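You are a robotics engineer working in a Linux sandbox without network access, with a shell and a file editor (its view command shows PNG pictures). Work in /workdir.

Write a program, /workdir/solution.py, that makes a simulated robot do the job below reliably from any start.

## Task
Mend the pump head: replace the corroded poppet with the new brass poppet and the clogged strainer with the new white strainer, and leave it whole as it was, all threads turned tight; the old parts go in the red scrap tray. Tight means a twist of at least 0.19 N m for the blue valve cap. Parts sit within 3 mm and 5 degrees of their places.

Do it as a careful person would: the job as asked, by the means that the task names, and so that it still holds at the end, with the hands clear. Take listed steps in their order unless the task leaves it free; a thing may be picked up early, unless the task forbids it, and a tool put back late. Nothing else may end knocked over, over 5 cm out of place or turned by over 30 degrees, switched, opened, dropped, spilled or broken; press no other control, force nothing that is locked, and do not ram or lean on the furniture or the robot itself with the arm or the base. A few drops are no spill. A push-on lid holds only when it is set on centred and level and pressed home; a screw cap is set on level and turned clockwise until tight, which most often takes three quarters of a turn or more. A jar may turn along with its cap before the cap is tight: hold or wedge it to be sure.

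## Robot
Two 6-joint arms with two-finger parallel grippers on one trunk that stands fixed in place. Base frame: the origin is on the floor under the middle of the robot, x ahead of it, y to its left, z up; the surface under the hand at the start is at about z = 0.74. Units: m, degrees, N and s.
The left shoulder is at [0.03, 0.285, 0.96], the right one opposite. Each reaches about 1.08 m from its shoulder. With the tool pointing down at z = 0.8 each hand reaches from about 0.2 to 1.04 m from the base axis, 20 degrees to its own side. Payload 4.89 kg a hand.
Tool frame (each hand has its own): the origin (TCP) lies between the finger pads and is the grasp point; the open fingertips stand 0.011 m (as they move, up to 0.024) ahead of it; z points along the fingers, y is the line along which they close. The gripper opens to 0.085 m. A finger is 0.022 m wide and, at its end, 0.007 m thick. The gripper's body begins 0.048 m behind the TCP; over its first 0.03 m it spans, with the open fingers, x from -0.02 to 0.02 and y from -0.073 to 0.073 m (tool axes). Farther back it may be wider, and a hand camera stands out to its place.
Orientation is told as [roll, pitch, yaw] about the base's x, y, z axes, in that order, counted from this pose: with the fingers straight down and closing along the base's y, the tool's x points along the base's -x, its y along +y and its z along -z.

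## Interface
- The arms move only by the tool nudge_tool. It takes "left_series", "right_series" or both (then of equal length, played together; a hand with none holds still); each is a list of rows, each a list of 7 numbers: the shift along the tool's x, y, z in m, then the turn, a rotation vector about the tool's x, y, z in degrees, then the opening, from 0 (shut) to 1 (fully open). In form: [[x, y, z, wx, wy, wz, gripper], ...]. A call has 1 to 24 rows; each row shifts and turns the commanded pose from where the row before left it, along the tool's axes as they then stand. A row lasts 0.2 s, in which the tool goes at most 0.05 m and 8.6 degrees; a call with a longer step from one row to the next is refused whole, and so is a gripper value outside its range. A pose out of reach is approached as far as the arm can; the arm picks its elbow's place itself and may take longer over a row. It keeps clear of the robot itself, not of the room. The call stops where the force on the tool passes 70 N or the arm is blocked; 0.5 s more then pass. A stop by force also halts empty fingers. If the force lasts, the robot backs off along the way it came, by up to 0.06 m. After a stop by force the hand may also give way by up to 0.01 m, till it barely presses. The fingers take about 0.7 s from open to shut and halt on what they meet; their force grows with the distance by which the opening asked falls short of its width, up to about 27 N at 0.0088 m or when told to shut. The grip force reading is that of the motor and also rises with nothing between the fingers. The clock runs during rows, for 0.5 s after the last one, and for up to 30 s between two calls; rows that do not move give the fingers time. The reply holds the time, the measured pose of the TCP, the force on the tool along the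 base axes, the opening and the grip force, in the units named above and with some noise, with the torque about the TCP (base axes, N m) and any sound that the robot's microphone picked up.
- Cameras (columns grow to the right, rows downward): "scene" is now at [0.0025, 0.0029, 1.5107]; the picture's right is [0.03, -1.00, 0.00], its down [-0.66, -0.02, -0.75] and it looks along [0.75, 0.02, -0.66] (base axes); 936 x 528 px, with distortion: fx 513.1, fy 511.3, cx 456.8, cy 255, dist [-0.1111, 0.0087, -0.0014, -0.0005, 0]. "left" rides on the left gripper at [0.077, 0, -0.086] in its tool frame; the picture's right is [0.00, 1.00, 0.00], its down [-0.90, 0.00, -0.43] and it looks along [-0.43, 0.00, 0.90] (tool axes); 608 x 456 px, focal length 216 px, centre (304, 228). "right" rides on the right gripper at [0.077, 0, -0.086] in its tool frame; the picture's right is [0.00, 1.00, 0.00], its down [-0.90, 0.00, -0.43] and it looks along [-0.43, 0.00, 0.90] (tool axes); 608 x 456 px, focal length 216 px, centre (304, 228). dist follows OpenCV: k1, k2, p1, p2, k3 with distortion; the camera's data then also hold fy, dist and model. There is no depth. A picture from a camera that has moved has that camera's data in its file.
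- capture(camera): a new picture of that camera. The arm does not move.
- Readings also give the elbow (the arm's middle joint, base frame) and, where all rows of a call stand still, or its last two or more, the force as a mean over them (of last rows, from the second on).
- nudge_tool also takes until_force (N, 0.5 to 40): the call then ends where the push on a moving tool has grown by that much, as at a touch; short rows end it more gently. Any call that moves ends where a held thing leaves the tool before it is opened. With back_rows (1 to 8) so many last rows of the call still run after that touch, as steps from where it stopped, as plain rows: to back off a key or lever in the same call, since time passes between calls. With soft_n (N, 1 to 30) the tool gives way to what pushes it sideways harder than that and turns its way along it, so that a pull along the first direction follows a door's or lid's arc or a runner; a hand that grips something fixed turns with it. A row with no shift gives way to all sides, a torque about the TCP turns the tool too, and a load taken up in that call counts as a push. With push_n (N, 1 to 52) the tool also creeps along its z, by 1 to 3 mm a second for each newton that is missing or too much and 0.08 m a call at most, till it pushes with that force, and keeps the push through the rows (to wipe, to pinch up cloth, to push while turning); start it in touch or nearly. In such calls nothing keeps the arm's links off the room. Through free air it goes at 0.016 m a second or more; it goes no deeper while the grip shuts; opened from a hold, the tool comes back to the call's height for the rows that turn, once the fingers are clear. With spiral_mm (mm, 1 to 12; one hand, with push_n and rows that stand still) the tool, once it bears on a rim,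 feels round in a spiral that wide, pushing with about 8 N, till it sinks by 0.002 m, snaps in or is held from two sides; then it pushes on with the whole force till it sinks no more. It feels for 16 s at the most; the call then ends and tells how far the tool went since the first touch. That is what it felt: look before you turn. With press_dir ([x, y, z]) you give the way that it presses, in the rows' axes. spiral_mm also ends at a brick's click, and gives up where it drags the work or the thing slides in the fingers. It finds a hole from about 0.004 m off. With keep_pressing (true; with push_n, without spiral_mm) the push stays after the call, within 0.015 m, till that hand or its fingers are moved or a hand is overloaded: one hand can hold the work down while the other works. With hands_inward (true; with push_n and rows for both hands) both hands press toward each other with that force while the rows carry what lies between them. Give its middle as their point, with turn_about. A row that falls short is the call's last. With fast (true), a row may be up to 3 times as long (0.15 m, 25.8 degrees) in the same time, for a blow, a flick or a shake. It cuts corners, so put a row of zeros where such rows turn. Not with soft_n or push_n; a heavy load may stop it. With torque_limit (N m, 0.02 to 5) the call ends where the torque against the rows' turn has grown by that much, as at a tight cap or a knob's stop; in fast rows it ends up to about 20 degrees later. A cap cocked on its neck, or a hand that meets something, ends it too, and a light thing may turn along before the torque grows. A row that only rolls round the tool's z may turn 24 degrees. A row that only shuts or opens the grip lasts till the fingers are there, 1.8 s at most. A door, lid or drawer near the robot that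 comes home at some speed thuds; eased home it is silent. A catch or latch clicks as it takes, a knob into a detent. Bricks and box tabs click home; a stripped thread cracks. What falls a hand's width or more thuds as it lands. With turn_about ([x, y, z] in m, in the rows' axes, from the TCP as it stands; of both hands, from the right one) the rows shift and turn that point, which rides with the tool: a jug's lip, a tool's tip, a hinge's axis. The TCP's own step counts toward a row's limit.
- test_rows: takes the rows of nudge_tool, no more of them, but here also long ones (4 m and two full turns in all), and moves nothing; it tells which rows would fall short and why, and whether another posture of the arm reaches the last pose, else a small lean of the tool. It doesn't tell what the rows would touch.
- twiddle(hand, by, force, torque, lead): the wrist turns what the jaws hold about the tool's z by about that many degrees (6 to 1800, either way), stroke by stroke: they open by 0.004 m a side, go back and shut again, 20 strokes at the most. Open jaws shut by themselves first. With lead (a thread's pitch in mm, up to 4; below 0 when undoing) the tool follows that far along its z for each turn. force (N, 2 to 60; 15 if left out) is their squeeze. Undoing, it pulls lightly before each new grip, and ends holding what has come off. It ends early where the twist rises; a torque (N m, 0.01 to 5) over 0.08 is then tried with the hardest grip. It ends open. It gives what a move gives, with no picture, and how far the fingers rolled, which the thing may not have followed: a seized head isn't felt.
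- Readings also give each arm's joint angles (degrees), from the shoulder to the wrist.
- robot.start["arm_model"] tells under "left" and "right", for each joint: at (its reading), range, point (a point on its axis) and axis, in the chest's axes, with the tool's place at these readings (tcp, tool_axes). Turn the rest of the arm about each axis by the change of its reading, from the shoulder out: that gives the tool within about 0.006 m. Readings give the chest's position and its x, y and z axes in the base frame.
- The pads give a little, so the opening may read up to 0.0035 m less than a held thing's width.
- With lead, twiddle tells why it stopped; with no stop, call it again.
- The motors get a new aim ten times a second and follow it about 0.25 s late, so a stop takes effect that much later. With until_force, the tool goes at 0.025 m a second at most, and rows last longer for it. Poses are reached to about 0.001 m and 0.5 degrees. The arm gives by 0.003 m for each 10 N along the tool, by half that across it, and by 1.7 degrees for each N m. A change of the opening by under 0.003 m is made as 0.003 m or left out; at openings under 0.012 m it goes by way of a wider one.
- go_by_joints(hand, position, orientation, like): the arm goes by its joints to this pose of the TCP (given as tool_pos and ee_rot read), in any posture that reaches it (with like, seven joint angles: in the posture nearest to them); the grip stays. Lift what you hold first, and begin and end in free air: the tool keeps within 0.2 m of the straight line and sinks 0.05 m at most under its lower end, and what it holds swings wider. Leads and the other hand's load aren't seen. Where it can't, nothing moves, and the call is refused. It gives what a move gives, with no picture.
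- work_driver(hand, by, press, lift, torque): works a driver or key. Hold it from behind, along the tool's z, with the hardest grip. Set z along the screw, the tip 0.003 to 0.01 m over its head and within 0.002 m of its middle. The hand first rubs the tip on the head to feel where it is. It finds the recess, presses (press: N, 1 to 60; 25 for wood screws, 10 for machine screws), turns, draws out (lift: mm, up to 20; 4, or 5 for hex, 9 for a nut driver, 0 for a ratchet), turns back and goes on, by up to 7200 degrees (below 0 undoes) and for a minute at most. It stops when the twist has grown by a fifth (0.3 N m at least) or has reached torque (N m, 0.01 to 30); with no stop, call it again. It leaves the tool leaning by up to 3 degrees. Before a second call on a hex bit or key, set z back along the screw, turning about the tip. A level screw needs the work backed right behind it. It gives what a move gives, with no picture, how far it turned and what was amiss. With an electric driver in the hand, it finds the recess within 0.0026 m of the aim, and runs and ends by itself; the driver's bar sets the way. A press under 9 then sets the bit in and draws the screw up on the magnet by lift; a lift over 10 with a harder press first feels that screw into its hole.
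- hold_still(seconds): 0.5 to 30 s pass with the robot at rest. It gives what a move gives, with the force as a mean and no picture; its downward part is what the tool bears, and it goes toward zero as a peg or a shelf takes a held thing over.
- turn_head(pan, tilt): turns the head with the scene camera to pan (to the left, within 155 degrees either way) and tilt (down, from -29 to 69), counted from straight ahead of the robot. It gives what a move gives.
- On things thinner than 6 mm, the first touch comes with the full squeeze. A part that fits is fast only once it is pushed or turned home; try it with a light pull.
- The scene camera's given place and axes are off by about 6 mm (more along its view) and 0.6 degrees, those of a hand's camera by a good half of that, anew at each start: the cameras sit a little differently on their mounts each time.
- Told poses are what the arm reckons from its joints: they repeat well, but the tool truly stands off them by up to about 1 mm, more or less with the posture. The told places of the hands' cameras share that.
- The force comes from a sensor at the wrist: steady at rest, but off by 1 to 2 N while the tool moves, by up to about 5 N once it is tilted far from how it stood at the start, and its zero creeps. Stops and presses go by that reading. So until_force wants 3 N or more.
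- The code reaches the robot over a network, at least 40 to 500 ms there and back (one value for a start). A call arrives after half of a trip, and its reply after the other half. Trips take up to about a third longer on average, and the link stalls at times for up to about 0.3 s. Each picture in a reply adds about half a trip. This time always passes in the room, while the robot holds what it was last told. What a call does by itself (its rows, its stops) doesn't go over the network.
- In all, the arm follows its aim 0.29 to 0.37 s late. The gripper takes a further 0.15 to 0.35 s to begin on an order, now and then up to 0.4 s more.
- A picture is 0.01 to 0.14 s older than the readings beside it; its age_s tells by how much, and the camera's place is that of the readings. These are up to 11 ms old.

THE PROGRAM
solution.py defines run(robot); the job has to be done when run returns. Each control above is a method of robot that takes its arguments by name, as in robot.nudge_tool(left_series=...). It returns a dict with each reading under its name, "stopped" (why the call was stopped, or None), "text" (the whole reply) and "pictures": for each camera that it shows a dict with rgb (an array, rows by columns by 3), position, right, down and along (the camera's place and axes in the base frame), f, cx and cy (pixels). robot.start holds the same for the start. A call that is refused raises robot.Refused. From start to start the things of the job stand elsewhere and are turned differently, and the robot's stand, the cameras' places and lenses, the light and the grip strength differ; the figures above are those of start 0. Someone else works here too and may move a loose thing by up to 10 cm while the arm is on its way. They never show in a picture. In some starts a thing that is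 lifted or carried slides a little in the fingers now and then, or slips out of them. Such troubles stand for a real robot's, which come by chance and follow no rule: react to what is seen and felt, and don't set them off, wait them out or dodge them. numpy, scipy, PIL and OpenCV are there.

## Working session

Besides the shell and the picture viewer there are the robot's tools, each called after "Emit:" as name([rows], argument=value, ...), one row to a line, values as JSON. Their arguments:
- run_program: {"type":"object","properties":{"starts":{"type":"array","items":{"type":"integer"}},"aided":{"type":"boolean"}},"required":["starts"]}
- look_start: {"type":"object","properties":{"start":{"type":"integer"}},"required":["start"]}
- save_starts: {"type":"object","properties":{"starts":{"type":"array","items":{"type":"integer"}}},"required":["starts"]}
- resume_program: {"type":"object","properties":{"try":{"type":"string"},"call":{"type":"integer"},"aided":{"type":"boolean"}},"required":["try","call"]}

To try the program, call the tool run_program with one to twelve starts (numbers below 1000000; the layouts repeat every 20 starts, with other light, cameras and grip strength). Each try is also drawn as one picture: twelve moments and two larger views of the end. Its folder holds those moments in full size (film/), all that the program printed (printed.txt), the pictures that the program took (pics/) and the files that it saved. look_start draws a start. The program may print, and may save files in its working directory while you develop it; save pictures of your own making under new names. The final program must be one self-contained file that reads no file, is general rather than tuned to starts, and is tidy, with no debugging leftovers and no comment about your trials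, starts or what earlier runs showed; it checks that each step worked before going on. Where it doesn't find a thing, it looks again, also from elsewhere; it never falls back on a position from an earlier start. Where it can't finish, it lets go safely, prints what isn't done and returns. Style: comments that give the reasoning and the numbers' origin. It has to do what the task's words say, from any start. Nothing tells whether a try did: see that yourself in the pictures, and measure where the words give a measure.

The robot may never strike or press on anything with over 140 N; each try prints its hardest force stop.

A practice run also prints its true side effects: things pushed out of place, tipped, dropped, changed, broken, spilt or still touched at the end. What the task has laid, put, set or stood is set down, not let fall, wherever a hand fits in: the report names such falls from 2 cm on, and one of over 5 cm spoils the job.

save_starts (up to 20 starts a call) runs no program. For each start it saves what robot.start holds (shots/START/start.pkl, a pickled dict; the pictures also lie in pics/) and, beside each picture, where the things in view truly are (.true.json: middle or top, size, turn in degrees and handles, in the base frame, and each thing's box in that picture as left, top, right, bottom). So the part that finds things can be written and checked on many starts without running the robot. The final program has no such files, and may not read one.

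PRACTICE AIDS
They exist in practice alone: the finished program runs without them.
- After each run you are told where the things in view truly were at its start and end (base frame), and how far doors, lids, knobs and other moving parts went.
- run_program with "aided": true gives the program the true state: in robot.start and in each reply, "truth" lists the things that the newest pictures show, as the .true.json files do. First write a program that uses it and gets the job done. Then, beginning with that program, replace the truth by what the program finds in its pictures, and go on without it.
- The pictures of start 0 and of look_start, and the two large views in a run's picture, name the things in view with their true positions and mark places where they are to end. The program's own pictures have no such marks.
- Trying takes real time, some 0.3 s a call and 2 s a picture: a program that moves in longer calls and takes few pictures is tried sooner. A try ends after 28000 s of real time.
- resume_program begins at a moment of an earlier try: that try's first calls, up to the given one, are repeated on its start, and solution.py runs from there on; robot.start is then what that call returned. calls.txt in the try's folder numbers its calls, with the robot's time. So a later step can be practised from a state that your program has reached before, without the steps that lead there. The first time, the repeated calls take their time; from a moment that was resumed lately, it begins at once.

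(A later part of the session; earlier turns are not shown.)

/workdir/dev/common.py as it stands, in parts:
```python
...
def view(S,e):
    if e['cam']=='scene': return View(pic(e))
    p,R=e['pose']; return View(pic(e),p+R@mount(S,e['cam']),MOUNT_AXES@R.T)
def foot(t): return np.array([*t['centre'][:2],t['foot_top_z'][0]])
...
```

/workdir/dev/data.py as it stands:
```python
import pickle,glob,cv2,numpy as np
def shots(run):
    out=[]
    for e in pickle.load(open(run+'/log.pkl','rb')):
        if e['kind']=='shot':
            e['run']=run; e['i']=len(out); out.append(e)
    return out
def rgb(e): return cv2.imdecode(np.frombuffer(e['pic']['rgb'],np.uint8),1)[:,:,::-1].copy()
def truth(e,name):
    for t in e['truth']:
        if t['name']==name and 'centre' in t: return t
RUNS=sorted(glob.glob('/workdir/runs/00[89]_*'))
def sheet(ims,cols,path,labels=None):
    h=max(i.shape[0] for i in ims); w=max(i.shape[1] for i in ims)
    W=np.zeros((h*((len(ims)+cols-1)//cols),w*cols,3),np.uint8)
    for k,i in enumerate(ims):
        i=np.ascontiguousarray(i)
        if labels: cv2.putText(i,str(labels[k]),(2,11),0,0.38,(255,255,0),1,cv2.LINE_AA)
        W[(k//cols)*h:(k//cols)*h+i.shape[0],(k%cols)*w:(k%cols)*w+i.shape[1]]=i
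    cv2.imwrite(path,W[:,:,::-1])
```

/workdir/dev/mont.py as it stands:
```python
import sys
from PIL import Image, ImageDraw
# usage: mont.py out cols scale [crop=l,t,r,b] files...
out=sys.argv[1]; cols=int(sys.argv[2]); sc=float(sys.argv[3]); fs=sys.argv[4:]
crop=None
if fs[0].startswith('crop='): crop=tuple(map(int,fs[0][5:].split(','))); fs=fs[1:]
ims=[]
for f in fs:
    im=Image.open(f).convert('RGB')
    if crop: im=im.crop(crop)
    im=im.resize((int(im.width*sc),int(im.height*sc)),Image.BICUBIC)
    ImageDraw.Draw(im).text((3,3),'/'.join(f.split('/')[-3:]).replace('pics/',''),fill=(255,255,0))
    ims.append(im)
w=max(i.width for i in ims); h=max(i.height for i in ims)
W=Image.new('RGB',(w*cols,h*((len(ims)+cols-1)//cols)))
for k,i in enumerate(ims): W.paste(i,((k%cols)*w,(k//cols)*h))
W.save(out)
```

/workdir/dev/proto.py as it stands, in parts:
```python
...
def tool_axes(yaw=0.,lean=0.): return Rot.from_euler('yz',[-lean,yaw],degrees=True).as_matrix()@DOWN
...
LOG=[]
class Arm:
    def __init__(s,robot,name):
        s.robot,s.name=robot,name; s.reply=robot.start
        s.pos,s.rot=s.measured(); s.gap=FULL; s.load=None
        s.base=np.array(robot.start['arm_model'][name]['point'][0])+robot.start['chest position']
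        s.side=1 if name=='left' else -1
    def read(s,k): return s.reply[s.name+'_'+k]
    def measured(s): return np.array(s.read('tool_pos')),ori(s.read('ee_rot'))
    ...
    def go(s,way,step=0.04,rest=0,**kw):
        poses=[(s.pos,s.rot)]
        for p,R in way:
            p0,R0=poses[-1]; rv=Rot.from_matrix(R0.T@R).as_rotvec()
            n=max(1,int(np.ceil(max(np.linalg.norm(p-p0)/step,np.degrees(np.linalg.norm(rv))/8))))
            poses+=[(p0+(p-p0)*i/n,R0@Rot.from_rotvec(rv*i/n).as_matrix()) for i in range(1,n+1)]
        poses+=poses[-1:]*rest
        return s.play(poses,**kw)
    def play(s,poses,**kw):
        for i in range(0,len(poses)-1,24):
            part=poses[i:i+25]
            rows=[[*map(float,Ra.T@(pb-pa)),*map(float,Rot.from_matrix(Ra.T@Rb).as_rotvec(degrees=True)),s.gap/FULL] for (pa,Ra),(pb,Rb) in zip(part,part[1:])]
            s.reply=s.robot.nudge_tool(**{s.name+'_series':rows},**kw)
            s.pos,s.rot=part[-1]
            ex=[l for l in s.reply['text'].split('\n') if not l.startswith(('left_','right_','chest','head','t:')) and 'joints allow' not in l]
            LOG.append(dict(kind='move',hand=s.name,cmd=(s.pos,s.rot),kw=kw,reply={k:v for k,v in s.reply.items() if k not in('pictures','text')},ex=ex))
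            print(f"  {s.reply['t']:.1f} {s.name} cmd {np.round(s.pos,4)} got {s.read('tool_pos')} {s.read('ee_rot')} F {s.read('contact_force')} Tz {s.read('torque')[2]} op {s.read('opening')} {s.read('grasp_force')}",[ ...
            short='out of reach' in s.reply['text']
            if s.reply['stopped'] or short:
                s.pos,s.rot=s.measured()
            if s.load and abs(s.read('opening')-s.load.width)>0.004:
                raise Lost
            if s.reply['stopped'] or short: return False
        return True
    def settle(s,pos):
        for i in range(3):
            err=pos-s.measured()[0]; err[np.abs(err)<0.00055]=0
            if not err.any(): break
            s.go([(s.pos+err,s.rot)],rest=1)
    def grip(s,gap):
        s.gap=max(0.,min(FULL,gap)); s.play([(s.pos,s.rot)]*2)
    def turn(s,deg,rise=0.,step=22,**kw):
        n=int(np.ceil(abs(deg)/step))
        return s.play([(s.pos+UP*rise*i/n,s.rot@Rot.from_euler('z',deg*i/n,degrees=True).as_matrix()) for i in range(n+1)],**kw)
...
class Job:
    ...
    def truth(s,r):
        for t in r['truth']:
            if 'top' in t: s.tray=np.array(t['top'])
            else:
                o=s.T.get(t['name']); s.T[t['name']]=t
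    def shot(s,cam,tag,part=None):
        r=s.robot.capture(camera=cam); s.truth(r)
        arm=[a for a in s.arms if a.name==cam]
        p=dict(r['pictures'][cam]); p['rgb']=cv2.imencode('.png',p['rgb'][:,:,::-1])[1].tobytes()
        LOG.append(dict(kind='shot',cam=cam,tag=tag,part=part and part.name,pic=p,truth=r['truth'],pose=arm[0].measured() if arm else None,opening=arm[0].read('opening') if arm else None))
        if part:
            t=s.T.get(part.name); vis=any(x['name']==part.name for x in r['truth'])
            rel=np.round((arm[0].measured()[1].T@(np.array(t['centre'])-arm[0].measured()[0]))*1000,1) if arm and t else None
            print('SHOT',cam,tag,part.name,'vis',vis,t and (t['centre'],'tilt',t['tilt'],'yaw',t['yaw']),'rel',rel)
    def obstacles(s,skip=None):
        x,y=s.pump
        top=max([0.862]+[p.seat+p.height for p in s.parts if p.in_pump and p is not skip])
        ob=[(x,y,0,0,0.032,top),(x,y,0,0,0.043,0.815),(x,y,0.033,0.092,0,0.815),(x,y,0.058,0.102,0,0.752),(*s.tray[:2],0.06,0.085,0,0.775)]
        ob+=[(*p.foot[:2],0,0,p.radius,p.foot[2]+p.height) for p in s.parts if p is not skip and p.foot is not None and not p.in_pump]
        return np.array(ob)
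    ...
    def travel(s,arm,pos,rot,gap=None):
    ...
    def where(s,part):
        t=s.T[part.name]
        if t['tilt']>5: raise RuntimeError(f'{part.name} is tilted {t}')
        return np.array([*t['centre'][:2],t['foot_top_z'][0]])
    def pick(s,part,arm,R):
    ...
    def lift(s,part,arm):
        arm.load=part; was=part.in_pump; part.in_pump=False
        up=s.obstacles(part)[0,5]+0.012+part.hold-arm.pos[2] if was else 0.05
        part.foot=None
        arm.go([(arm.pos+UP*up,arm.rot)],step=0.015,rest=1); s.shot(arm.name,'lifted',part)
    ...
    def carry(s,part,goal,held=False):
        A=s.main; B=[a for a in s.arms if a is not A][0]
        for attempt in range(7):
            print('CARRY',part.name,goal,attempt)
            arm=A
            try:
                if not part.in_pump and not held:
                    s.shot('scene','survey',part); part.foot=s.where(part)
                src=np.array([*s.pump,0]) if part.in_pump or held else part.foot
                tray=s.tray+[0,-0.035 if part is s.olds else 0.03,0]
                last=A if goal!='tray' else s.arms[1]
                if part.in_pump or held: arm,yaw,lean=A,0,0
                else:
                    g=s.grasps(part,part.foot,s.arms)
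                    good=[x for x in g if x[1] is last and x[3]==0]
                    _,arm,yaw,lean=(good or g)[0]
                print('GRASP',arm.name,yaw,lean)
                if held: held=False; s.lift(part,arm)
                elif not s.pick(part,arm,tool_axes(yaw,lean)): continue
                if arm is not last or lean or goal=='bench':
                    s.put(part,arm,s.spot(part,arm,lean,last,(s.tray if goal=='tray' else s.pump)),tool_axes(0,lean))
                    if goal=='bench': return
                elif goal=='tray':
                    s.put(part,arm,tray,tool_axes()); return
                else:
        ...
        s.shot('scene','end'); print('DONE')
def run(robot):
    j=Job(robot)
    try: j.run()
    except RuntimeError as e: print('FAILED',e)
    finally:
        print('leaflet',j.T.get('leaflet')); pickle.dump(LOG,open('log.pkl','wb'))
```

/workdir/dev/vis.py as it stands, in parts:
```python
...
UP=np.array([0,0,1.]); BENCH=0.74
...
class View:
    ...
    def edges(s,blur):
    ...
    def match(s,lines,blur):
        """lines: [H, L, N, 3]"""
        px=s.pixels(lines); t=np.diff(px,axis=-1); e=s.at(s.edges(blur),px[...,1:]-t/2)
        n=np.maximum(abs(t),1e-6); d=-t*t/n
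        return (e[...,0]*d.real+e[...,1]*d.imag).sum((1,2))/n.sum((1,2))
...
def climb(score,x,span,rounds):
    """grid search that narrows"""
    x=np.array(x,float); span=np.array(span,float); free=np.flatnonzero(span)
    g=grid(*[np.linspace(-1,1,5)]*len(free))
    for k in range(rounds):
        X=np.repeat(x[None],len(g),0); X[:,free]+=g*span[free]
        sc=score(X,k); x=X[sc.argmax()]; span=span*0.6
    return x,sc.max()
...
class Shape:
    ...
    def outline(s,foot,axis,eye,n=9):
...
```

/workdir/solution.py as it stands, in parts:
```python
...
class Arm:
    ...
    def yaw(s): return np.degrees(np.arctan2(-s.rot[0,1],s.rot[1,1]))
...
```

```bash
cd /workdir; grep -n "over_pump brass\|lifted brass" -B1 runs/009_start10/printed.txt | cut -c1-200; python - <<'E'
import pickle
L=pickle.load(open('/workdir/runs/009_start10/log.pkl','rb'))
for i,e in enumerate(L):
    if e['kind']=='shot' and e['part'] in('brass poppet',) : print(i+1,e['tag'],e['cam'])
print([ (t['name'],t.get('centre')) for t in L[-1]['truth']])
E
sed -n 125,140p runs/009_start10/calls.txt
```

```text
125-  178.2 left cmd [0.871 0.24  0.83 ] got [0.8704, 0.2399, 0.83] [0.2, -0.1, 0.0] F [-0.2, 1.1, -0.4] Tz -0.03 op 0.0115 41.7 
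126:SHOT left lifted brass poppet vis True ([0.871, 0.24, 0.81], 'tilt', 0, 'yaw', -48.0) rel [-0.6  0.  20. ]
--
148-  209.9 right cmd [ 0.709 -0.2    0.829] got [0.7087, -0.2, 0.8307] [-0.3, 0.1, -0.1] F [-0.3, 0.0, -0.8] Tz 0.0 op 0.0115 41.6 
149:SHOT right lifted brass poppet vis True ([0.709, -0.2, 0.81], 'tilt', 0, 'yaw', -48.0) rel [-0.3  0.1 20.7]
--
153-  216.6 right cmd [8.392e-01 6.000e-04 9.140e-01] got [0.8406, 0.0005, 0.9139] [0.0, 0.2, -0.1] F [-0.3, 0.1, -0.9] Tz 0.02 op 0.0115 41.8 
154:SHOT right over_pump brass poppet vis True ([0.841, 0.0, 0.894], 'tilt', 0, 'yaw', -47.0) rel [-0.5 -0.5 19.9]
106 survey scene
109 hover left
112 around left
114 gripped left
116 lifted left
118 over left
121 down left
124 left left
125 survey scene
128 hover right
132 around right
134 gripped right
136 lifted right
141 over_pump right
143 down right
146 left_pump right
[('brass poppet', [0.84, 0.0, 0.872]), ('white strainer', [0.839, 0.0, 0.875]), ('blue valve cap', [0.84, 0.0, 0.881]), ('corroded poppet', [0.87, -0.24, 0.764]), ('clogged strainer', [0.87, -0.305, 0.767]), ('red scrap tray', None)]
125 192.0 s capture
126 197.8 s nudge_tool
127 201.2 s nudge_tool
128 201.3 s capture
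129 202.6 s nudge_tool
130 203.7 s nudge_tool
131 206.3 s nudge_tool
132 206.4 s capture
133 207.9 s nudge_tool
134 208.0 s capture
135 209.9 s nudge_tool
136 210.0 s capture
137 213.2 s nudge_tool
138 214.4 s nudge_tool
139 215.5 s nudge_tool
140 216.6 s nudge_tool
```

```bash
cd /workdir; python - <<'E'
src=open('dev/proto.py').read()
src=src.replace("s.base=np.array(robot.start['arm_model'][name]['point'][0])+robot.start['chest position']","s.base=np.array([0.06,0.42 if name=='left' else -0.42,0.96])" )
import pickle
st=pickle.load(open('shots/10/start.pkl','rb'))
import numpy as np
print(np.array(st['arm_model']['left']['point'][0])+st['chest position'], np.array(st['arm_model']['right']['point'][0])+st['chest position'])
b=np.array(st['arm_model']['left']['point'][0])+st['chest position']
src=src.replace("[0.06,0.42 if name=='left' else -0.42,0.96]",f"[{b[0]},{b[1]} if name=='left' else -{b[1]},{b[2]}]")
src=src.replace("print(f\"  {s.reply['t']","say(f\"  {s.reply['t']").replace("print('SHOT'","say('SHOT'").replace("print('CARRY'","say('CARRY'").replace("print('GRASP'","say('GRASP'")
src=src[:src.index("def run(robot):")]
src+='''
F=open('detail.txt','w')
def say(*a): print(*a,file=F,flush=True)
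def run(robot):
    j=Job(robot); A=j.main=j.arms[1]; j.pump=np.array([0.84,0.]); j.tray=np.array([0.87,-0.27,0.744])
    A.gap=0; A.load=j.newp; R=tool_axes()
    j.shot('scene','x')
    for p in(j.spring,j.news,j.cap): p.foot=j.where(p)
    def st(part):
        j.shot('right','x',part); t=j.T[part.name]
        return f"[{(t['centre'][0]-0.84)*1000:.0f} {t['centre'][1]*1000:.0f} z{(t['centre'][2]-part.seat-part.height/2)*1000:.0f} t{t['tilt']}]"
    for part in(j.newp,j.spring,j.news):
        if part is not j.newp:
            assert j.pick(part,A,R) or j.pick(part,A,R)
        p=np.array([*j.pump,part.seat+part.hold]); up=j.obstacles(part)[0,5]+0.012-part.seat
        shut=part.width-0.009 if part.width>0.02 else 0; gap=part.width+0.02
        for mode,off in(('rel',(0,0.002)),('rel',(0.003,0)),('spi',(0.003,0)),('soft',(0.0015,0.0015)),('rel',(0,0))):
            q=p+[*off,0]; j.travel(A,q+UP*up,R); A.settle(q+UP*up); line=f'{part.name} {mode} {off} above '+st(part)
            A.go([(A.pos-UP*(up+0.005),R)],step=0.003,until_force=4); line+=f' touch {(A.measured()[0][2]-p[2])*1000:.1f} '+st(part)
            if mode!='rel':
                kw=dict(spiral_mm=4,push_n=8) if mode=='spi' else dict(push_n=6,soft_n=1)
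                r=robot.nudge_tool(right_series=[[0,0,0,0,0,0,A.gap/FULL]]*(3 if mode=='spi' else 12),**kw); A.reply=r; A.pos=A.measured()[0]; say(r['text'])
                line+=f" -> {np.round((A.pos-p)*1000,1)} F{r['right_contact_force']} "+st(part)+str(r['stopped'])[:90]
            A.load=None; A.grip(gap); line+=' released '+st(part)
            A.go([(p+UP*0.002,R)],rest=1); A.settle(p+UP*0.002)
            t=j.T[part.name]
            if t['tilt']>1 or t['centre'][2]-part.seat-part.height/2>0.001:
                A.grip(shut); A.grip(gap); line+=' sq0 '+st(part)
                A.turn(90); A.grip(shut); A.grip(gap); line+=' sq90 '+st(part); A.turn(-90)
            print(line)
            if off!=(0,0):
                A.go([(p,R)],rest=1,until_force=5); A.grip(shut); part.in_pump=True; j.lift(part,A)
        part.in_pump=True; A.go([(A.pos+UP*0.04,R)]); A.grip(0)
        A.go([(np.array([*A.pos[:2],part.seat+part.height+0.02]),R)],step=0.003,until_force=4); print('top touch',A.measured()[0][2]-part.seat-part.height,A.read('contact_force'),A.reply['stopped'],st(part))
        A.go([(A.pos+UP*0.02,R)])
    pickle.dump(LOG,open('log.pkl','wb'))
'''
open('solution.py','w').write(src)
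E
```

```text
[0.0601 0.4199 0.9601] [ 0.0601 -0.4201  0.9601]
```

Emit:
resume_program(try="009_start10", call=140, aided=true)

```text
start 10: the program crashed; ended at 252 s after 31 calls; force stops 0; side effects: none; picture: runs/010_start10/film.png
truly, at the start (base frame, m): brass poppet middle [0.871, 0.24, 0.76], turned -47.0 degrees; white strainer middle [0.71, -0.084, 0.763], turned -89.0 degrees; blue valve cap middle [0.84, 0.0, 0.881], turned -90.0 degrees; red scrap tray top [0.87, -0.27, 0.744], turned -90.0 degrees
truly, at the end (base frame, m): brass poppet middle [0.826, 0.008, 0.867], turned -106.0 degrees; valve spring middle [0.73, 0.159, 0.756], turned -90.0 degrees; white strainer middle [0.71, -0.084, 0.763], turned -89.0 degrees; blue valve cap middle [0.691, 0.04, 0.764], turned -10.0 degrees; corroded poppet middle [0.87, -0.24, 0.764], turned -96.0 degrees; clogged strainer middle [0.87, -0.305, 0.767], turned -90.0 degrees; red scrap tray top [0.87, -0.27, 0.744], turned -90.0 degrees; red scrap tray middle [0.87, -0.27, 0.757], turned -90.0 degrees; leaflet middle [1.158, -0.029, 0.873], turned -79.0 degrees
brass poppet rel (0, 0.002) above [0 2 z22 t0] touch 4.9 [0 1 z5 t0] released [0 0 z0 t0]
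brass poppet rel (0.003, 0) above [3 0 z22 t0] touch 6.7 [3 0 z6 t0] released [-16 -5 z-4 t76] sq0 [-16 -5 z-4 t76] sq90 [-8 13 z-5 t77]
Traceback (most recent call last):
  File "solution.py", line 302, in run
    A.go([(p,R)],rest=1,until_force=5); A.grip(shut); part.in_pump=True; j.lift(part,A)
                                                                         ~~~~~~^^^^^^^^
  File "solution.py", line 180, in lift
    arm.go([(arm.pos+UP*up,arm.rot)],step=0.015,rest=1); s.shot(arm.name,'lifted',part)
    ~~~~~~^^^^^^^^^^^^^^^^^^^^^^^^^^^^^^^^^^^^^^^^^^^^^
  File "solution.py", line 35, in go
    return s.play(poses,**kw)
           ~~~~~~^^^^^^^^^^^^
  File "solution.py", line 49, in play
    raise Lost
<run_path>.Lost
```

```bash
cd /workdir; python - <<'E'
s=open('solution.py').read()
s=s.replace("(('rel',(0,0.002)),('rel',(0.003,0)),('spi',(0.003,0)),('soft',(0.0015,0.0015)),('rel',(0,0)))","(('spi',(0.003,0)),('spi',(-0.001,0.001)),('spi',(-0.002,-0.0025)),('soft',(0.001,0.001)),('soft',(0.002,0)),('soft',(0,0.002)),('spi',(0,0)))")
s=s.replace("            A.load=None; A.grip(gap); line+=","            if A.measured()[0][2]-p[2]>0.002:\n                print(line); A.go([(A.pos+UP*up,R)]); continue\n            A.load=None; A.grip(gap); line+=")
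open('solution.py','w').write(s)
E
ls runs/010_start10/pics | tail -12; python dev/mont.py pics/a.png 4 2.0 crop=194,150,414,350 $(ls runs/010_start10/pics/*right.png | tail -8)
```

```text
184_right.json
184_right.png
186_right.json
186_right.png
188_right.json
188_right.png
190_right.json
190_right.png
194_right.json
194_right.png
199_right.json
199_right.png
```

Emit:
resume_program(try="009_start10", call=140, aided=true)

```text
start 10: the program ran to its end; ended at 711 s after 340 calls; force stops 0; side effects: none; picture: runs/011_start10/film.png
truly, at the start (base frame, m): brass poppet middle [0.871, 0.24, 0.76], turned -47.0 degrees; white strainer middle [0.71, -0.084, 0.763], turned -89.0 degrees; blue valve cap middle [0.84, 0.0, 0.881], turned -90.0 degrees; red scrap tray top [0.87, -0.27, 0.744], turned -90.0 degrees
truly, at the end (base frame, m): brass poppet middle [0.84, -0.001, 0.872], turned -21.0 degrees; valve spring middle [0.84, -0.001, 0.878], turned -89.0 degrees; white strainer middle [0.84, -0.001, 0.875], turned -79.0 degrees; blue valve cap middle [0.691, 0.04, 0.764], turned -10.0 degrees; corroded poppet middle [0.87, -0.24, 0.764], turned -96.0 degrees; clogged strainer middle [0.87, -0.305, 0.767], turned -90.0 degrees; red scrap tray top [0.87, -0.27, 0.744], turned -90.0 degrees; leaflet middle [1.158, -0.029, 0.873], turned -79.0 degrees; red scrap tray middle [0.87, -0.27, 0.757], turned -90.0 degrees
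z30 t1] -> [-0.3 -0.1 29.5] F[0.2, -1.1, 6.6] [-1 0 z31 t1]None
valve spring soft (0.001, 0.001) above [0 1 z43 t1] touch -1.1 [0 1 z0 t1] -> [ 0.3  1.1 -1.2] F[-0.3, -0.2, 5.3] [0 1 z0 t1]None released [0 1 z0 t0]
valve spring soft (0.002, 0) above [3 0 z46 t0] touch -1.0 [2 0 z3 t0] -> [ 1.   0.3 -3.2] F[-0.2, 0.2, 6.3] [2 0 z0 t0]None released [1 0 z0 t0]
valve spring soft (0, 0.002) above [2 2 z46 t0] touch -3.1 [1 1 z0 t0] -> [-0.2  1.  -3.2] F[-0.2, -0.3, 5.7] [1 1 z0 t0]None released [1 1 z0 t0]
valve spring spi (0, 0) above [1 0 z45 t0] touch -3.3 [1 0 z0 t0] -> [-1.7 -2.1 -3. ] F[1.1, 2.4, -0.6] [-1 -2 z0 t1]stopped in row 3 (right hand): it sank and bears again, or is held from two sides; the com released [0 -1 z0 t0]
top touch 0.023599999999999982 [0.8, 0.8, 0.6] stopped in row 8 (right hand): the force on the tool changed by as much as was asked; the commanded pose now lies on the row's line, as far along as the tool got [0 -1 z0 t0]
white strainer spi (0.003, 0) above [4 0 z54 t0] touch 6.3 [4 0 z6 t0] -> [-0.2  0.6  0.6] F[0.2, 1.0, 0.3] [1 0 z1 t0]stopped in row 3 (right hand): it sank and bears again, or is held from two sides; the com released [1 0 z-0 t0]
white strainer spi (-0.001, 0.001) above [0 1 z54 t0] touch -0.1 [0 1 z1 t0] -> [-0.3 -1.1  0.2] F[0.4, 1.9, -0.5] [0 -1 z1 t1]stopped in row 3 (right hand): it sank and bears again, or is held from two sides; the com released [0 -1 z-0 t0]
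white strainer spi (-0.002, -0.0025) above [-2 -3 z55 t0] touch 5.4 [-2 -3 z6 t0] -> [-0.1 -0.3 -0.4] F[0.5, 1.1, 0.8] [-1 -1 z1 t0]stopped in row 3 (right hand): it sank and bears again, or is held from two sides; the com released [-1 0 z-0 t0]
white strainer soft (0.001, 0.001) above [0 1 z55 t0] touch -0.4 [0 1 z1 t0] -> [ 0.8  1.  -0.5] F[0.4, -0.1, 6.9] [0 1 z-0 t0]None released [0 1 z-0 t0]
white strainer soft (0.002, 0) above [2 0 z58 t0] touch 0.2 [1 0 z5 t0] -> [ 1.4  0.2 -3.9] F[-1.4, 0.2, 6.8] [1 0 z1 t0]None released [1 0 z-0 t0]
white strainer soft (0, 0.002) above [1 1 z58 t0] touch 0.7 [0 1 z5 t0] -> [-0.9  1.1 -3.8] F[0.1, 0.6, 5.9] [0 1 z1 t0]None released [0 1 z-0 t0]
white strainer spi (0, 0) above [-1 0 z57 t0] touch -2.8 [-1 0 z1 t0] -> [ 0.  -0.9 -2.6] F[0.8, 12.1, 7.8] [0 -1 z1 t1]None released [0 -1 z-0 t0]
top touch 0.023699999999999985 [-0.1, 1.1, 0.2] stopped in row 6 (right hand): the force on the tool changed by as much as was asked; the commanded pose now lies on the row's line, as far along as the tool got [0 -1 z-0 t0]
```

View /workdir/pics/a.png

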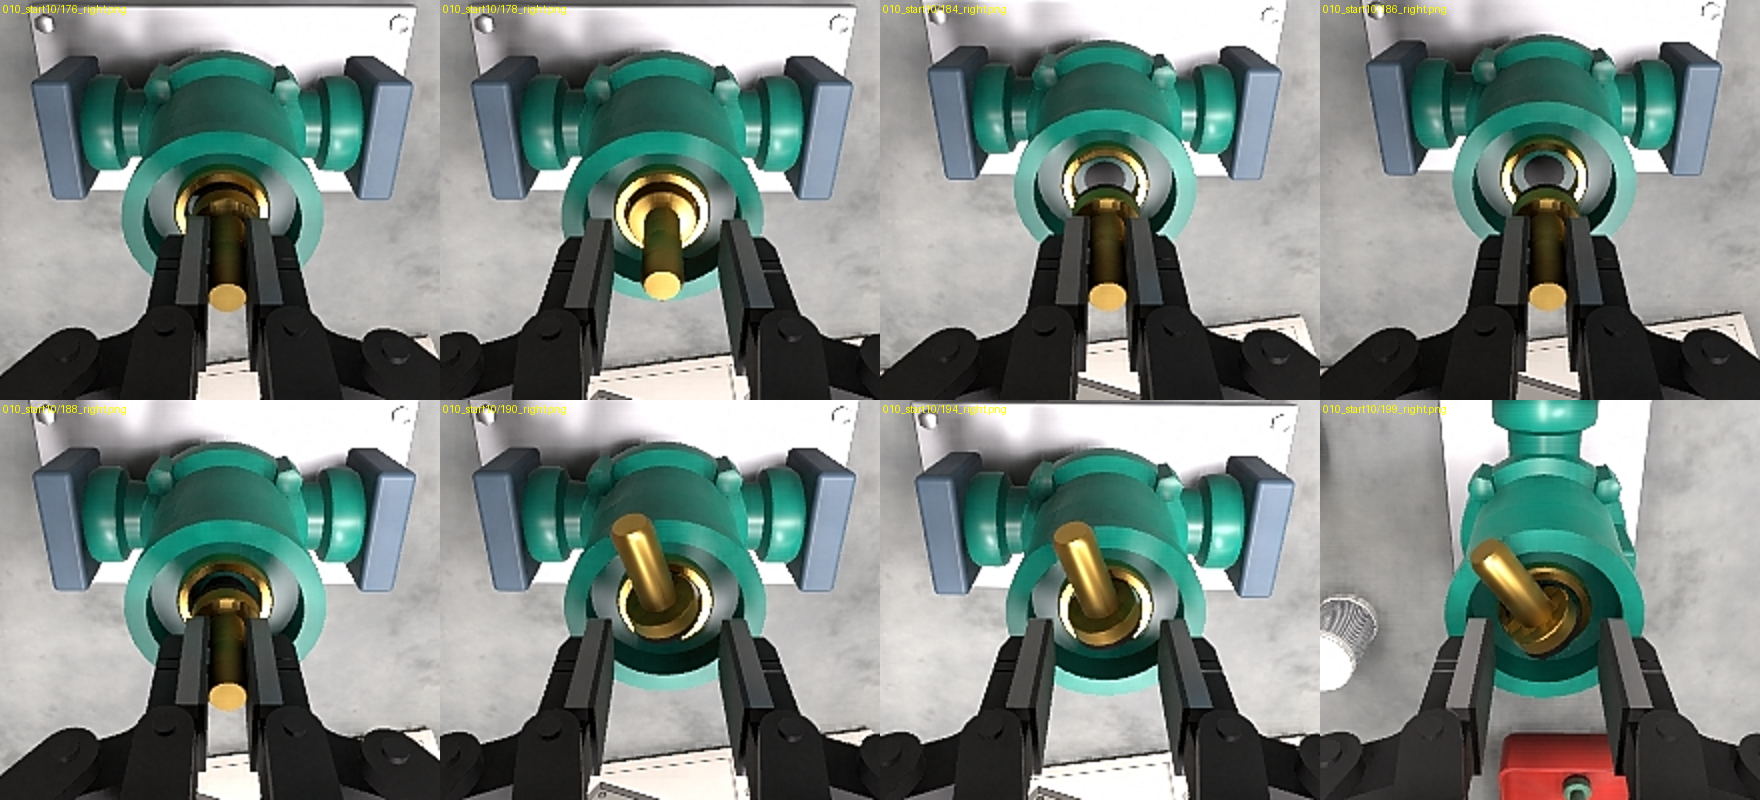

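```bash
cd /workdir; cut -c1-260 runs/011_start10/printed.txt; grep -v "^left_\|^right_\|^chest\|^head\|^  \|^SHOT\|^t:" runs/011_start10/detail.txt | cut -c1-330 | head -40
```

```text
brass poppet spi (0.003, 0) above [3 0 z22 t0] touch 6.3 [4 0 z6 t0] -> [-0.2  1.   0.6] F[0.6, 0.2, 1.1] [0 1 z0 t0]stopped in row 3 (right hand): it sank and bears again, or is held from two sides; the com released [0 1 z0 t0]
brass poppet spi (-0.001, 0.001) above [-1 1 z22 t0] touch 2.9 [0 0 z4 t0] -> [ 0.4  0.8 -0.4] F[-0.2, -0.8, 0.2] [1 0 z0 t1]stopped in row 3 (right hand): it sank and bears again, or is held from two sides; the com released [0 0 z0 t0]
brass poppet spi (-0.002, -0.0025) above [-2 -2 z22 t0] touch 5.7 [-2 -2 z6 t0] -> [ 0.1 -0.3 -0.2] F[-0.3, 0.2, 1.1] [0 0 z0 t1]stopped in row 3 (right hand): it sank and bears again, or is held from two sides; the com released [0 0 z0 t0]
brass poppet soft (0.001, 0.001) above [1 1 z22 t0] touch 4.4 [1 1 z5 t0] -> [-0.1  0.3 -0.2] F[-0.4, -0.4, 5.0] [0 0 z0 t0]None released [0 0 z0 t0]
brass poppet soft (0.002, 0) above [2 0 z25 t0] touch 1.6 [2 0 z5 t0] -> [ 0.6  0.1 -3.3] F[-0.4, 0.0, 5.2] [1 0 z0 t0]None released [1 0 z0 t0]
brass poppet soft (0, 0.002) above [0 2 z26 t0] touch 1.3 [1 1 z5 t0] -> [-0.1  0.8  0.8] F[-1.6, -0.8, 5.8] [0 1 z4 t0]None released [0 0 z0 t0]
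brass poppet spi (0, 0) above [0 0 z25 t0] touch -3.5 [0 0 z0 t0] -> [ 0.   1.  -3.4] F[-0.8, -1.4, 0.3] [0 1 z0 t1]stopped in row 3 (right hand): it sank and bears again, or is held from two sides; the com released [0 0 z0 t0]
top touch 0.02359999999999999 [-0.1, 0.0, -0.1] stopped in row 8 (right hand): the force on the tool changed by as much as was asked; the commanded pose now lies on the row's line, as far along as the tool got [0 0 z0 t0]
valve spring spi (0.003, 0) above [3 0 z42 t0] touch 6.4 [3 0 z6 t0] -> [-1.9  1.6  0.4] F[0.8, 0.0, 0.2] [-2 1 z0 t1]stopped in row 3 (right hand): it sank and bears again, or is held from two sides; the com released [-1 1 z0 t0]
valve spring spi (-0.001, 0.001) above [-2 0 z42 t0] touch -0.2 [-1 0 z0 t0] -> [ 0.2 -1.9  0. ] F[0.1, 1.5, -0.9] [0 -2 z0 t1]stopped in row 3 (right hand): it sank and bears again, or is held from two sides; the com released [0 -1 z0 t0]
valve spring spi (-0.002, -0.0025) above [-2 -3 z43 t1] touch 28.6 [-2 -3 z30 t1] -> [-0.3 -0.1 29.5] F[0.2, -1.1, 6.6] [-1 0 z31 t1]None
valve spring soft (0.001, 0.001) above [0 1 z43 t1] touch -1.1 [0 1 z0 t1] -> [ 0.3  1.1 -1.2] F[-0.3, -0.2, 5.3] [0 1 z0 t1]None released [0 1 z0 t0]
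valve spring soft (0.002, 0) above [3 0 z46 t0] touch -1.0 [2 0 z3 t0] -> [ 1.   0.3 -3.2] F[-0.2, 0.2, 6.3] [2 0 z0 t0]None released [1 0 z0 t0]
valve spring soft (0, 0.002) above [2 2 z46 t0] touch -3.1 [1 1 z0 t0] -> [-0.2  1.  -3.2] F[-0.2, -0.3, 5.7] [1 1 z0 t0]None released [1 1 z0 t0]
valve spring spi (0, 0) above [1 0 z45 t0] touch -3.3 [1 0 z0 t0] -> [-1.7 -2.1 -3. ] F[1.1, 2.4, -0.6] [-1 -2 z0 t1]stopped in row 3 (right hand): it sank and bears again, or is held from two sides; the com released [0 -1 z0 t0]
top touch 0.023599999999999982 [0.8, 0.8, 0.6] stopped in row 8 (right hand): the force on the tool changed by as much as was asked; the commanded pose now lies on the row's line, as far along as the tool got [0 -1 z0 t0]
white strainer spi (0.003, 0) above [4 0 z54 t0] touch 6.3 [4 0 z6 t0] -> [-0.2  0.6  0.6] F[0.2, 1.0, 0.3] [1 0 z1 t0]stopped in row 3 (right hand): it sank and bears again, or is held from two sides; the com released [1 0 z-0 t0]
white strainer spi (-0.001, 0.001) above [0 1 z54 t0] touch -0.1 [0 1 z1 t0] -> [-0.3 -1.1  0.2] F[0.4, 1.9, -0.5] [0 -1 z1 t1]stopped in row 3 (right hand): it sank and bears again, or is held from two sides; the com released [0 -1 z-0 t0]
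white strainer spi (-0.002, -0.0025) above [-2 -3 z55 t0] touch 5.4 [-2 -3 z6 t0] -> [-0.1 -0.3 -0.4] F[0.5, 1.1, 0.8] [-1 -1 z1 t0]stopped in row 3 (right hand): it sank and bears again, or is held from two sides; the com released [-1 0 z-0 t0]
white strainer soft (0.001, 0.001) above [0 1 z55 t0] touch -0.4 [0 1 z1 t0] -> [ 0.8  1.  -0.5] F[0.4, -0.1, 6.9] [0 1 z-0 t0]None released [0 1 z-0 t0]
white strainer soft (0.002, 0) above [2 0 z58 t0] touch 0.2 [1 0 z5 t0] -> [ 1.4  0.2 -3.9] F[-1.4, 0.2, 6.8] [1 0 z1 t0]None released [1 0 z-0 t0]
white strainer soft (0, 0.002) above [1 1 z58 t0] touch 0.7 [0 1 z5 t0] -> [-0.9  1.1 -3.8] F[0.1, 0.6, 5.9] [0 1 z1 t0]None released [0 1 z-0 t0]
white strainer spi (0, 0) above [-1 0 z57 t0] touch -2.8 [-1 0 z1 t0] -> [ 0.  -0.9 -2.6] F[0.8, 12.1, 7.8] [0 -1 z1 t1]None released [0 -1 z-0 t0]
top touch 0.023699999999999985 [-0.1, 1.1, 0.2] stopped in row 6 (right hand): the force on the tool changed by as much as was asked; the commanded pose now lies on the row's line, as far along as the tool got [0 -1 z-0 t0]
right joints allow a turn about the tool's z of: [150.0, -190.0]
the right tool went since the first touch: [-0.0035, 0.0012, -0.0059]
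stopped in row 3 (right hand): it sank and bears again, or is held from two sides; the commanded pose is now the measured one
right joints allow a turn about the tool's z of: [150.0, -190.0]
the right tool went since the first touch: [0.001, 0.0, 0.0001]
stopped in row 3 (right hand): it sank and bears again, or is held from two sides; the commanded pose is now the measured one
right joints allow a turn about the tool's z of: [150.0, -190.0]
the right tool went since the first touch: [0.0024, 0.002, -0.0059]
stopped in row 3 (right hand): it sank and bears again, or is held from two sides; the commanded pose is now the measured one
right joints allow a turn about the tool's z of: [150.0, -190.0]
right joints allow a turn about the tool's z of: [150.0, -190.0]
right joints allow a turn about the tool's z of: [150.0, -190.0]
right joints allow a turn about the tool's z of: [150.0, -190.0]
the right tool went since the first touch: [0.0002, 0.0015, 0.0002]
stopped in row 3 (right hand): it sank and bears again, or is held from two sides; the commanded pose is now the measured one
right joints allow a turn about the tool's z of: [150.0, -190.0]
the right tool went since the first touch: [-0.0035, 0.0012, 0.0001]
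stopped in row 3 (right hand): it sank and bears again, or is held from two sides; the commanded pose is now the measured one
right joints allow a turn about the tool's z of: [150.0, -190.0]
the right tool went since the first touch: [0.0011, -0.0024, 0.0003]
stopped in row 3 (right hand): it sank and bears again, or is held from two sides; the commanded pose is now the measured one
right joints allow a turn about the tool's z of: [150.0, -190.0]
the right tool went since the first touch: [0.0012, 0.0025, 0.001]
right joints allow a turn about the tool's z of: [150.0, -190.0]
right joints allow a turn about the tool's z of: [150.0, -190.0]
right joints allow a turn about the tool's z of: [150.0, -190.0]
right joints allow a turn about the tool's z of: [150.0, -190.0]
the right tool went since the first touch: [-0.0016, -0.0021, 0.0003]
stopped in row 3 (right hand): it sank and bears again, or is held from two sides; the commanded pose is now the measured one
right joints allow a turn about the tool's z of: [150.0, -190.0]
the right tool went since the first touch: [-0.0034, 0.0006, -0.006]
stopped in row 3 (right hand): it sank and bears again, or is held from two sides; the commanded pose is now the measured one
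right joints allow a turn about the tool's z of: [150.0, -190.0]
the right tool went since the first touch: [0.0001, -0.0019, 0.0003]
stopped in row 3 (right hand): it sank and bears again, or is held from two sides; the commanded pose is now the measured one
right joints allow a turn about the tool's z of: [150.0, -190.0]
the right tool went since the first touch: [0.0017, 0.0027, -0.0059]
stopped in row 3 (right hand): it sank and bears again, or is held from two sides; the commanded pose is now the measured one
right joints allow a turn about the tool's z of: [150.0, -190.0]
right joints allow a turn about the tool's z of: [150.0, -190.0]
```

```bash
cd /workdir; python - <<'E'
import pickle
L=pickle.load(open('/workdir/runs/009_start10/log.pkl','rb'))
n=[i+1 for i,e in enumerate(L) if e['kind']=='shot' and e['part']=='blue valve cap' and e['tag']=='over_pump']; print(n)
s=open('solution.py').read()
s=s[:s.index("def run(robot):")]+'''
def run(robot):
    j=Job(robot); A=j.main=j.arms[1]; j.pump=np.array([0.84,0.]); j.tray=np.array([0.87,-0.27,0.744])
    A.gap=0.0485; part=A.load=j.cap; R=tool_axes(); j.news.in_pump=True
    def st(part=part):
        j.shot('right','x',part); t=j.T[part.name]
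        return f"[{(t['centre'][0]-0.84)*1000:.0f} {t['centre'][1]*1000:.0f} z{(t['centre'][2]-part.seat-part.height/2)*1000:.0f} t{t['tilt']}]"
    f=lambda: f" F{A.read('contact_force')} z{(A.measured()[0][2]-p[2])*1000:.1f} "
    p=np.array([*j.pump,part.seat+part.hold]); up=0.05
    for mode,off in(('n',(0.002,0)),('n',(0,0.003)),('n',(-0.0045,0)),('spi',(0.003,0.002))):
        q=p+[*off,0]; A.go([(q+UP*up,R)],rest=1); A.settle(q+UP*up); A.pos=q+UP*up; line=f'{mode} {off} above '+st()
        A.go([(A.pos-UP*(up+0.008),R)],step=0.003,until_force=4); line+=' touch'+f()+st()
        if mode=='spi':
            r=robot.nudge_tool(right_series=[[0,0,0,0,0,0,A.gap/FULL]]*3,spiral_mm=4,push_n=8); A.reply=r; A.pos=A.measured()[0]; say(r['text'])
            line+=f" spiral {np.round((A.pos-p)*1000,1)} "+st()+str(r['stopped'])[:70]
        if A.measured()[0][2]-p[2]<0.004:
            A.turn(140,-0.001,step=12,torque_limit=0.3); line+=' turned'+f()+str(round(A.yaw()))+st()
            A.go([(A.pos+UP*0.004,A.rot)],step=0.001,until_force=5); line+=' pull'+f()+st()+str(A.reply['stopped'])[:40]
            A.turn(A.yaw()-60,0.001,step=12); line+=' back'+f()+st()
        A.go([(np.array([*A.pos[:2],p[2]+up]),A.rot)],step=0.005,until_force=8); line+=' up'+f()
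        A.turn(A.yaw())
        print(line)
    pickle.dump(LOG,open('log.pkl','wb'))
'''
open('solution.py','w').write(s)
E
```

```text
[197]
```

Emit:
resume_program(try="009_start10", call=197, aided=true)

```text
start 10: the program ran to its end; ended at 364 s after 41 calls; force stops 0; side effects: rw cap is still touched; picture: runs/012_start10/film.png
truly, at the start (base frame, m): brass poppet middle [0.871, 0.24, 0.76], turned -47.0 degrees; white strainer middle [0.71, -0.084, 0.763], turned -89.0 degrees; blue valve cap middle [0.84, 0.0, 0.881], turned -90.0 degrees; red scrap tray top [0.87, -0.27, 0.744], turned -90.0 degrees
truly, at the end (base frame, m): brass poppet middle [0.84, 0.0, 0.872], turned -47.0 degrees; valve spring middle [0.841, 0.0, 0.878], turned -86.0 degrees; white strainer middle [0.842, -0.003, 0.893], turned -143.0 degrees; blue valve cap middle [0.835, -0.002, 0.938], turned -10.0 degrees; corroded poppet middle [0.87, -0.24, 0.764], turned -96.0 degrees; clogged strainer middle [0.87, -0.305, 0.767], turned -90.0 degrees; red scrap tray top [0.87, -0.27, 0.744], turned -90.0 degrees; red scrap tray middle [0.87, -0.27, 0.757], turned -90.0 degrees; leaflet middle [1.158, -0.029, 0.873], turned -79.0 degrees
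n (0.002, 0) above [1 0 z50 t0] touch F[-0.5, 0.4, -0.3] z0.0 [0 0 z1 t0] turned F[-11.5, -5.0, 1.1] z-0.8 -140[0 0 z-0 t0] pull F[-0.7, -0.6, -0.6] z-0.8 [0 0 z-0 t0]stopped in row 5 (right hand): the force back F[3.9, 4.1, -1.4] z0.5 [0 0 z1 t0] up F[-0.3, -0.1, -0.9] z50.9 
n (0, 0.003) above [-1 3 z48 t0] touch F[-0.5, 0.0, 0.6] z5.0 [-1 3 z2 t0] up F[-0.3, -0.5, -1.2] z49.5 
n (-0.0045, 0) above [-6 0 z48 t0] touch F[-0.5, 0.0, 0.2] z39.9 [-5 0 z37 t0] up F[0.0, 0.2, -0.9] z50.2 
spi (0.003, 0.002) above [2 2 z47 t1] touch F[-0.6, 0.1, 0.0] z4.8 [2 1 z2 t1] spiral [2.5 0.1 1.7] [0 0 z1 t0]None turned F[10.7, 12.6, -1.0] z0.8 -140[0 0 z-0 t0] pull F[-4.9, 7.4, 1.1] z0.2 [0 0 z-0 t0]stopped in row 1 (right hand): the force back F[3.3, 2.9, -1.0] z3.5 [-3 -3 z4 t1] up F[-0.2, 0.3, -1.5] z51.8
```

```bash
cd /workdir/dev; cp proto.py ../solution.py; cat > t9.py <<'E'
from common import *
import t6,collections
np.set_printoptions(precision=2,suppress=True,linewidth=200)
t6.WE,t6.WB=0.4,0.8
def ring(c,r,n=49):
    t=np.linspace(0,2*np.pi,n); return c[:,None,None]+r*np.c_[np.cos(t),np.sin(t),0*t]
V=collections.defaultdict(list); CAL=[]
for r in RUNS:
    S=shots(r); cal=[e for e in S if e['tag']=='calib'][1:]; A=cal[0]['cam']
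    c0=foot(truth(cal[0],'blue valve cap')); vs=[view(S,e) for e in cal]; CAL.append((c0,vs,[e['pose'][1] for e in cal]))
    for v in vs: v.edges(1.0); v.edges(1.5); v.edges(2.0); del v.rgb
if True:
  for name,prof,blur in(('a',[(0.0279,0.001,0.049)],1.),('b',[(0.0285,0.001,0.049)],1.),('c',[(0.0285,0.001,0.049)],1.5),('d',[(0.0285,0.001,0.049)],2.),('e',[(0.0283,0.006,0.049)],1.5),('f',[(0.0283,0.006,0.049)],2.),('ring',0.0279,1.),('ring',0.0283,1.5),('ring',0.0283,2.)):
    out=[]
    for c0,vs,Rs in CAL:
        if name=='ring': E=np.array([climb(lambda X,k:v.match(ring(X+UP*0.049,prof),blur),c0,[0.003,0.003,0],9)[0] for v in vs])
        else:
            sh=Shape(prof,(-0.42,0.16),(0.22,0.12))
            E=np.array([climb(lambda X,k:v.match(sh.outline(X,UP,v.place,17),blur),c0,[0.003,0.003,0],9)[0] for v in vs])
        M=np.vstack([np.c_[np.eye(2),R[:2,:2]] for R in Rs]); x=np.linalg.lstsq(M,(E-c0)[:,:2].ravel()*1000,rcond=None)[0]
        out.append([*x,np.std(M@x-(E-c0)[:,:2].ravel()*1000)])
    out=np.array(out); print(name,prof,blur,'mean',out.mean(0),'sd',out.std(0))
E
python t9.py
```

```text
a [(0.0279, 0.001, 0.049)] 1.0 mean [ 0.42 -0.42  0.13 -0.11  0.35] sd [0.41 0.6  0.49 0.3  0.09]
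b [(0.0285, 0.001, 0.049)] 1.0 mean [ 0.32 -0.28  0.29 -0.02  0.3 ] sd [0.33 0.61 0.44 0.2  0.07]
c [(0.0285, 0.001, 0.049)] 1.5 mean [ 0.27 -0.28  0.18 -0.    0.29] sd [0.35 0.66 0.44 0.21 0.05]
d [(0.0285, 0.001, 0.049)] 2.0 mean [ 0.2  -0.28  0.12 -0.01  0.28] sd [0.34 0.67 0.4  0.2  0.08]
e [(0.0283, 0.006, 0.049)] 1.5 mean [ 0.23 -0.33  0.34 -0.04  0.16] sd [0.37 0.63 0.35 0.23 0.04]
f [(0.0283, 0.006, 0.049)] 2.0 mean [ 0.22 -0.29  0.29 -0.03  0.15] sd [0.37 0.64 0.37 0.22 0.05]
ring 0.0279 1.0 mean [ 0.34 -0.24  0.66 -0.04  0.26] sd [0.33 0.64 0.39 0.18 0.06]
ring 0.0283 1.5 mean [ 0.25 -0.23  0.62  0.    0.21] sd [0.36 0.6  0.33 0.2  0.04]
ring 0.0283 2.0 mean [ 0.24 -0.21  0.59  0.01  0.22] sd [0.37 0.6  0.33 0.2  0.04]
```

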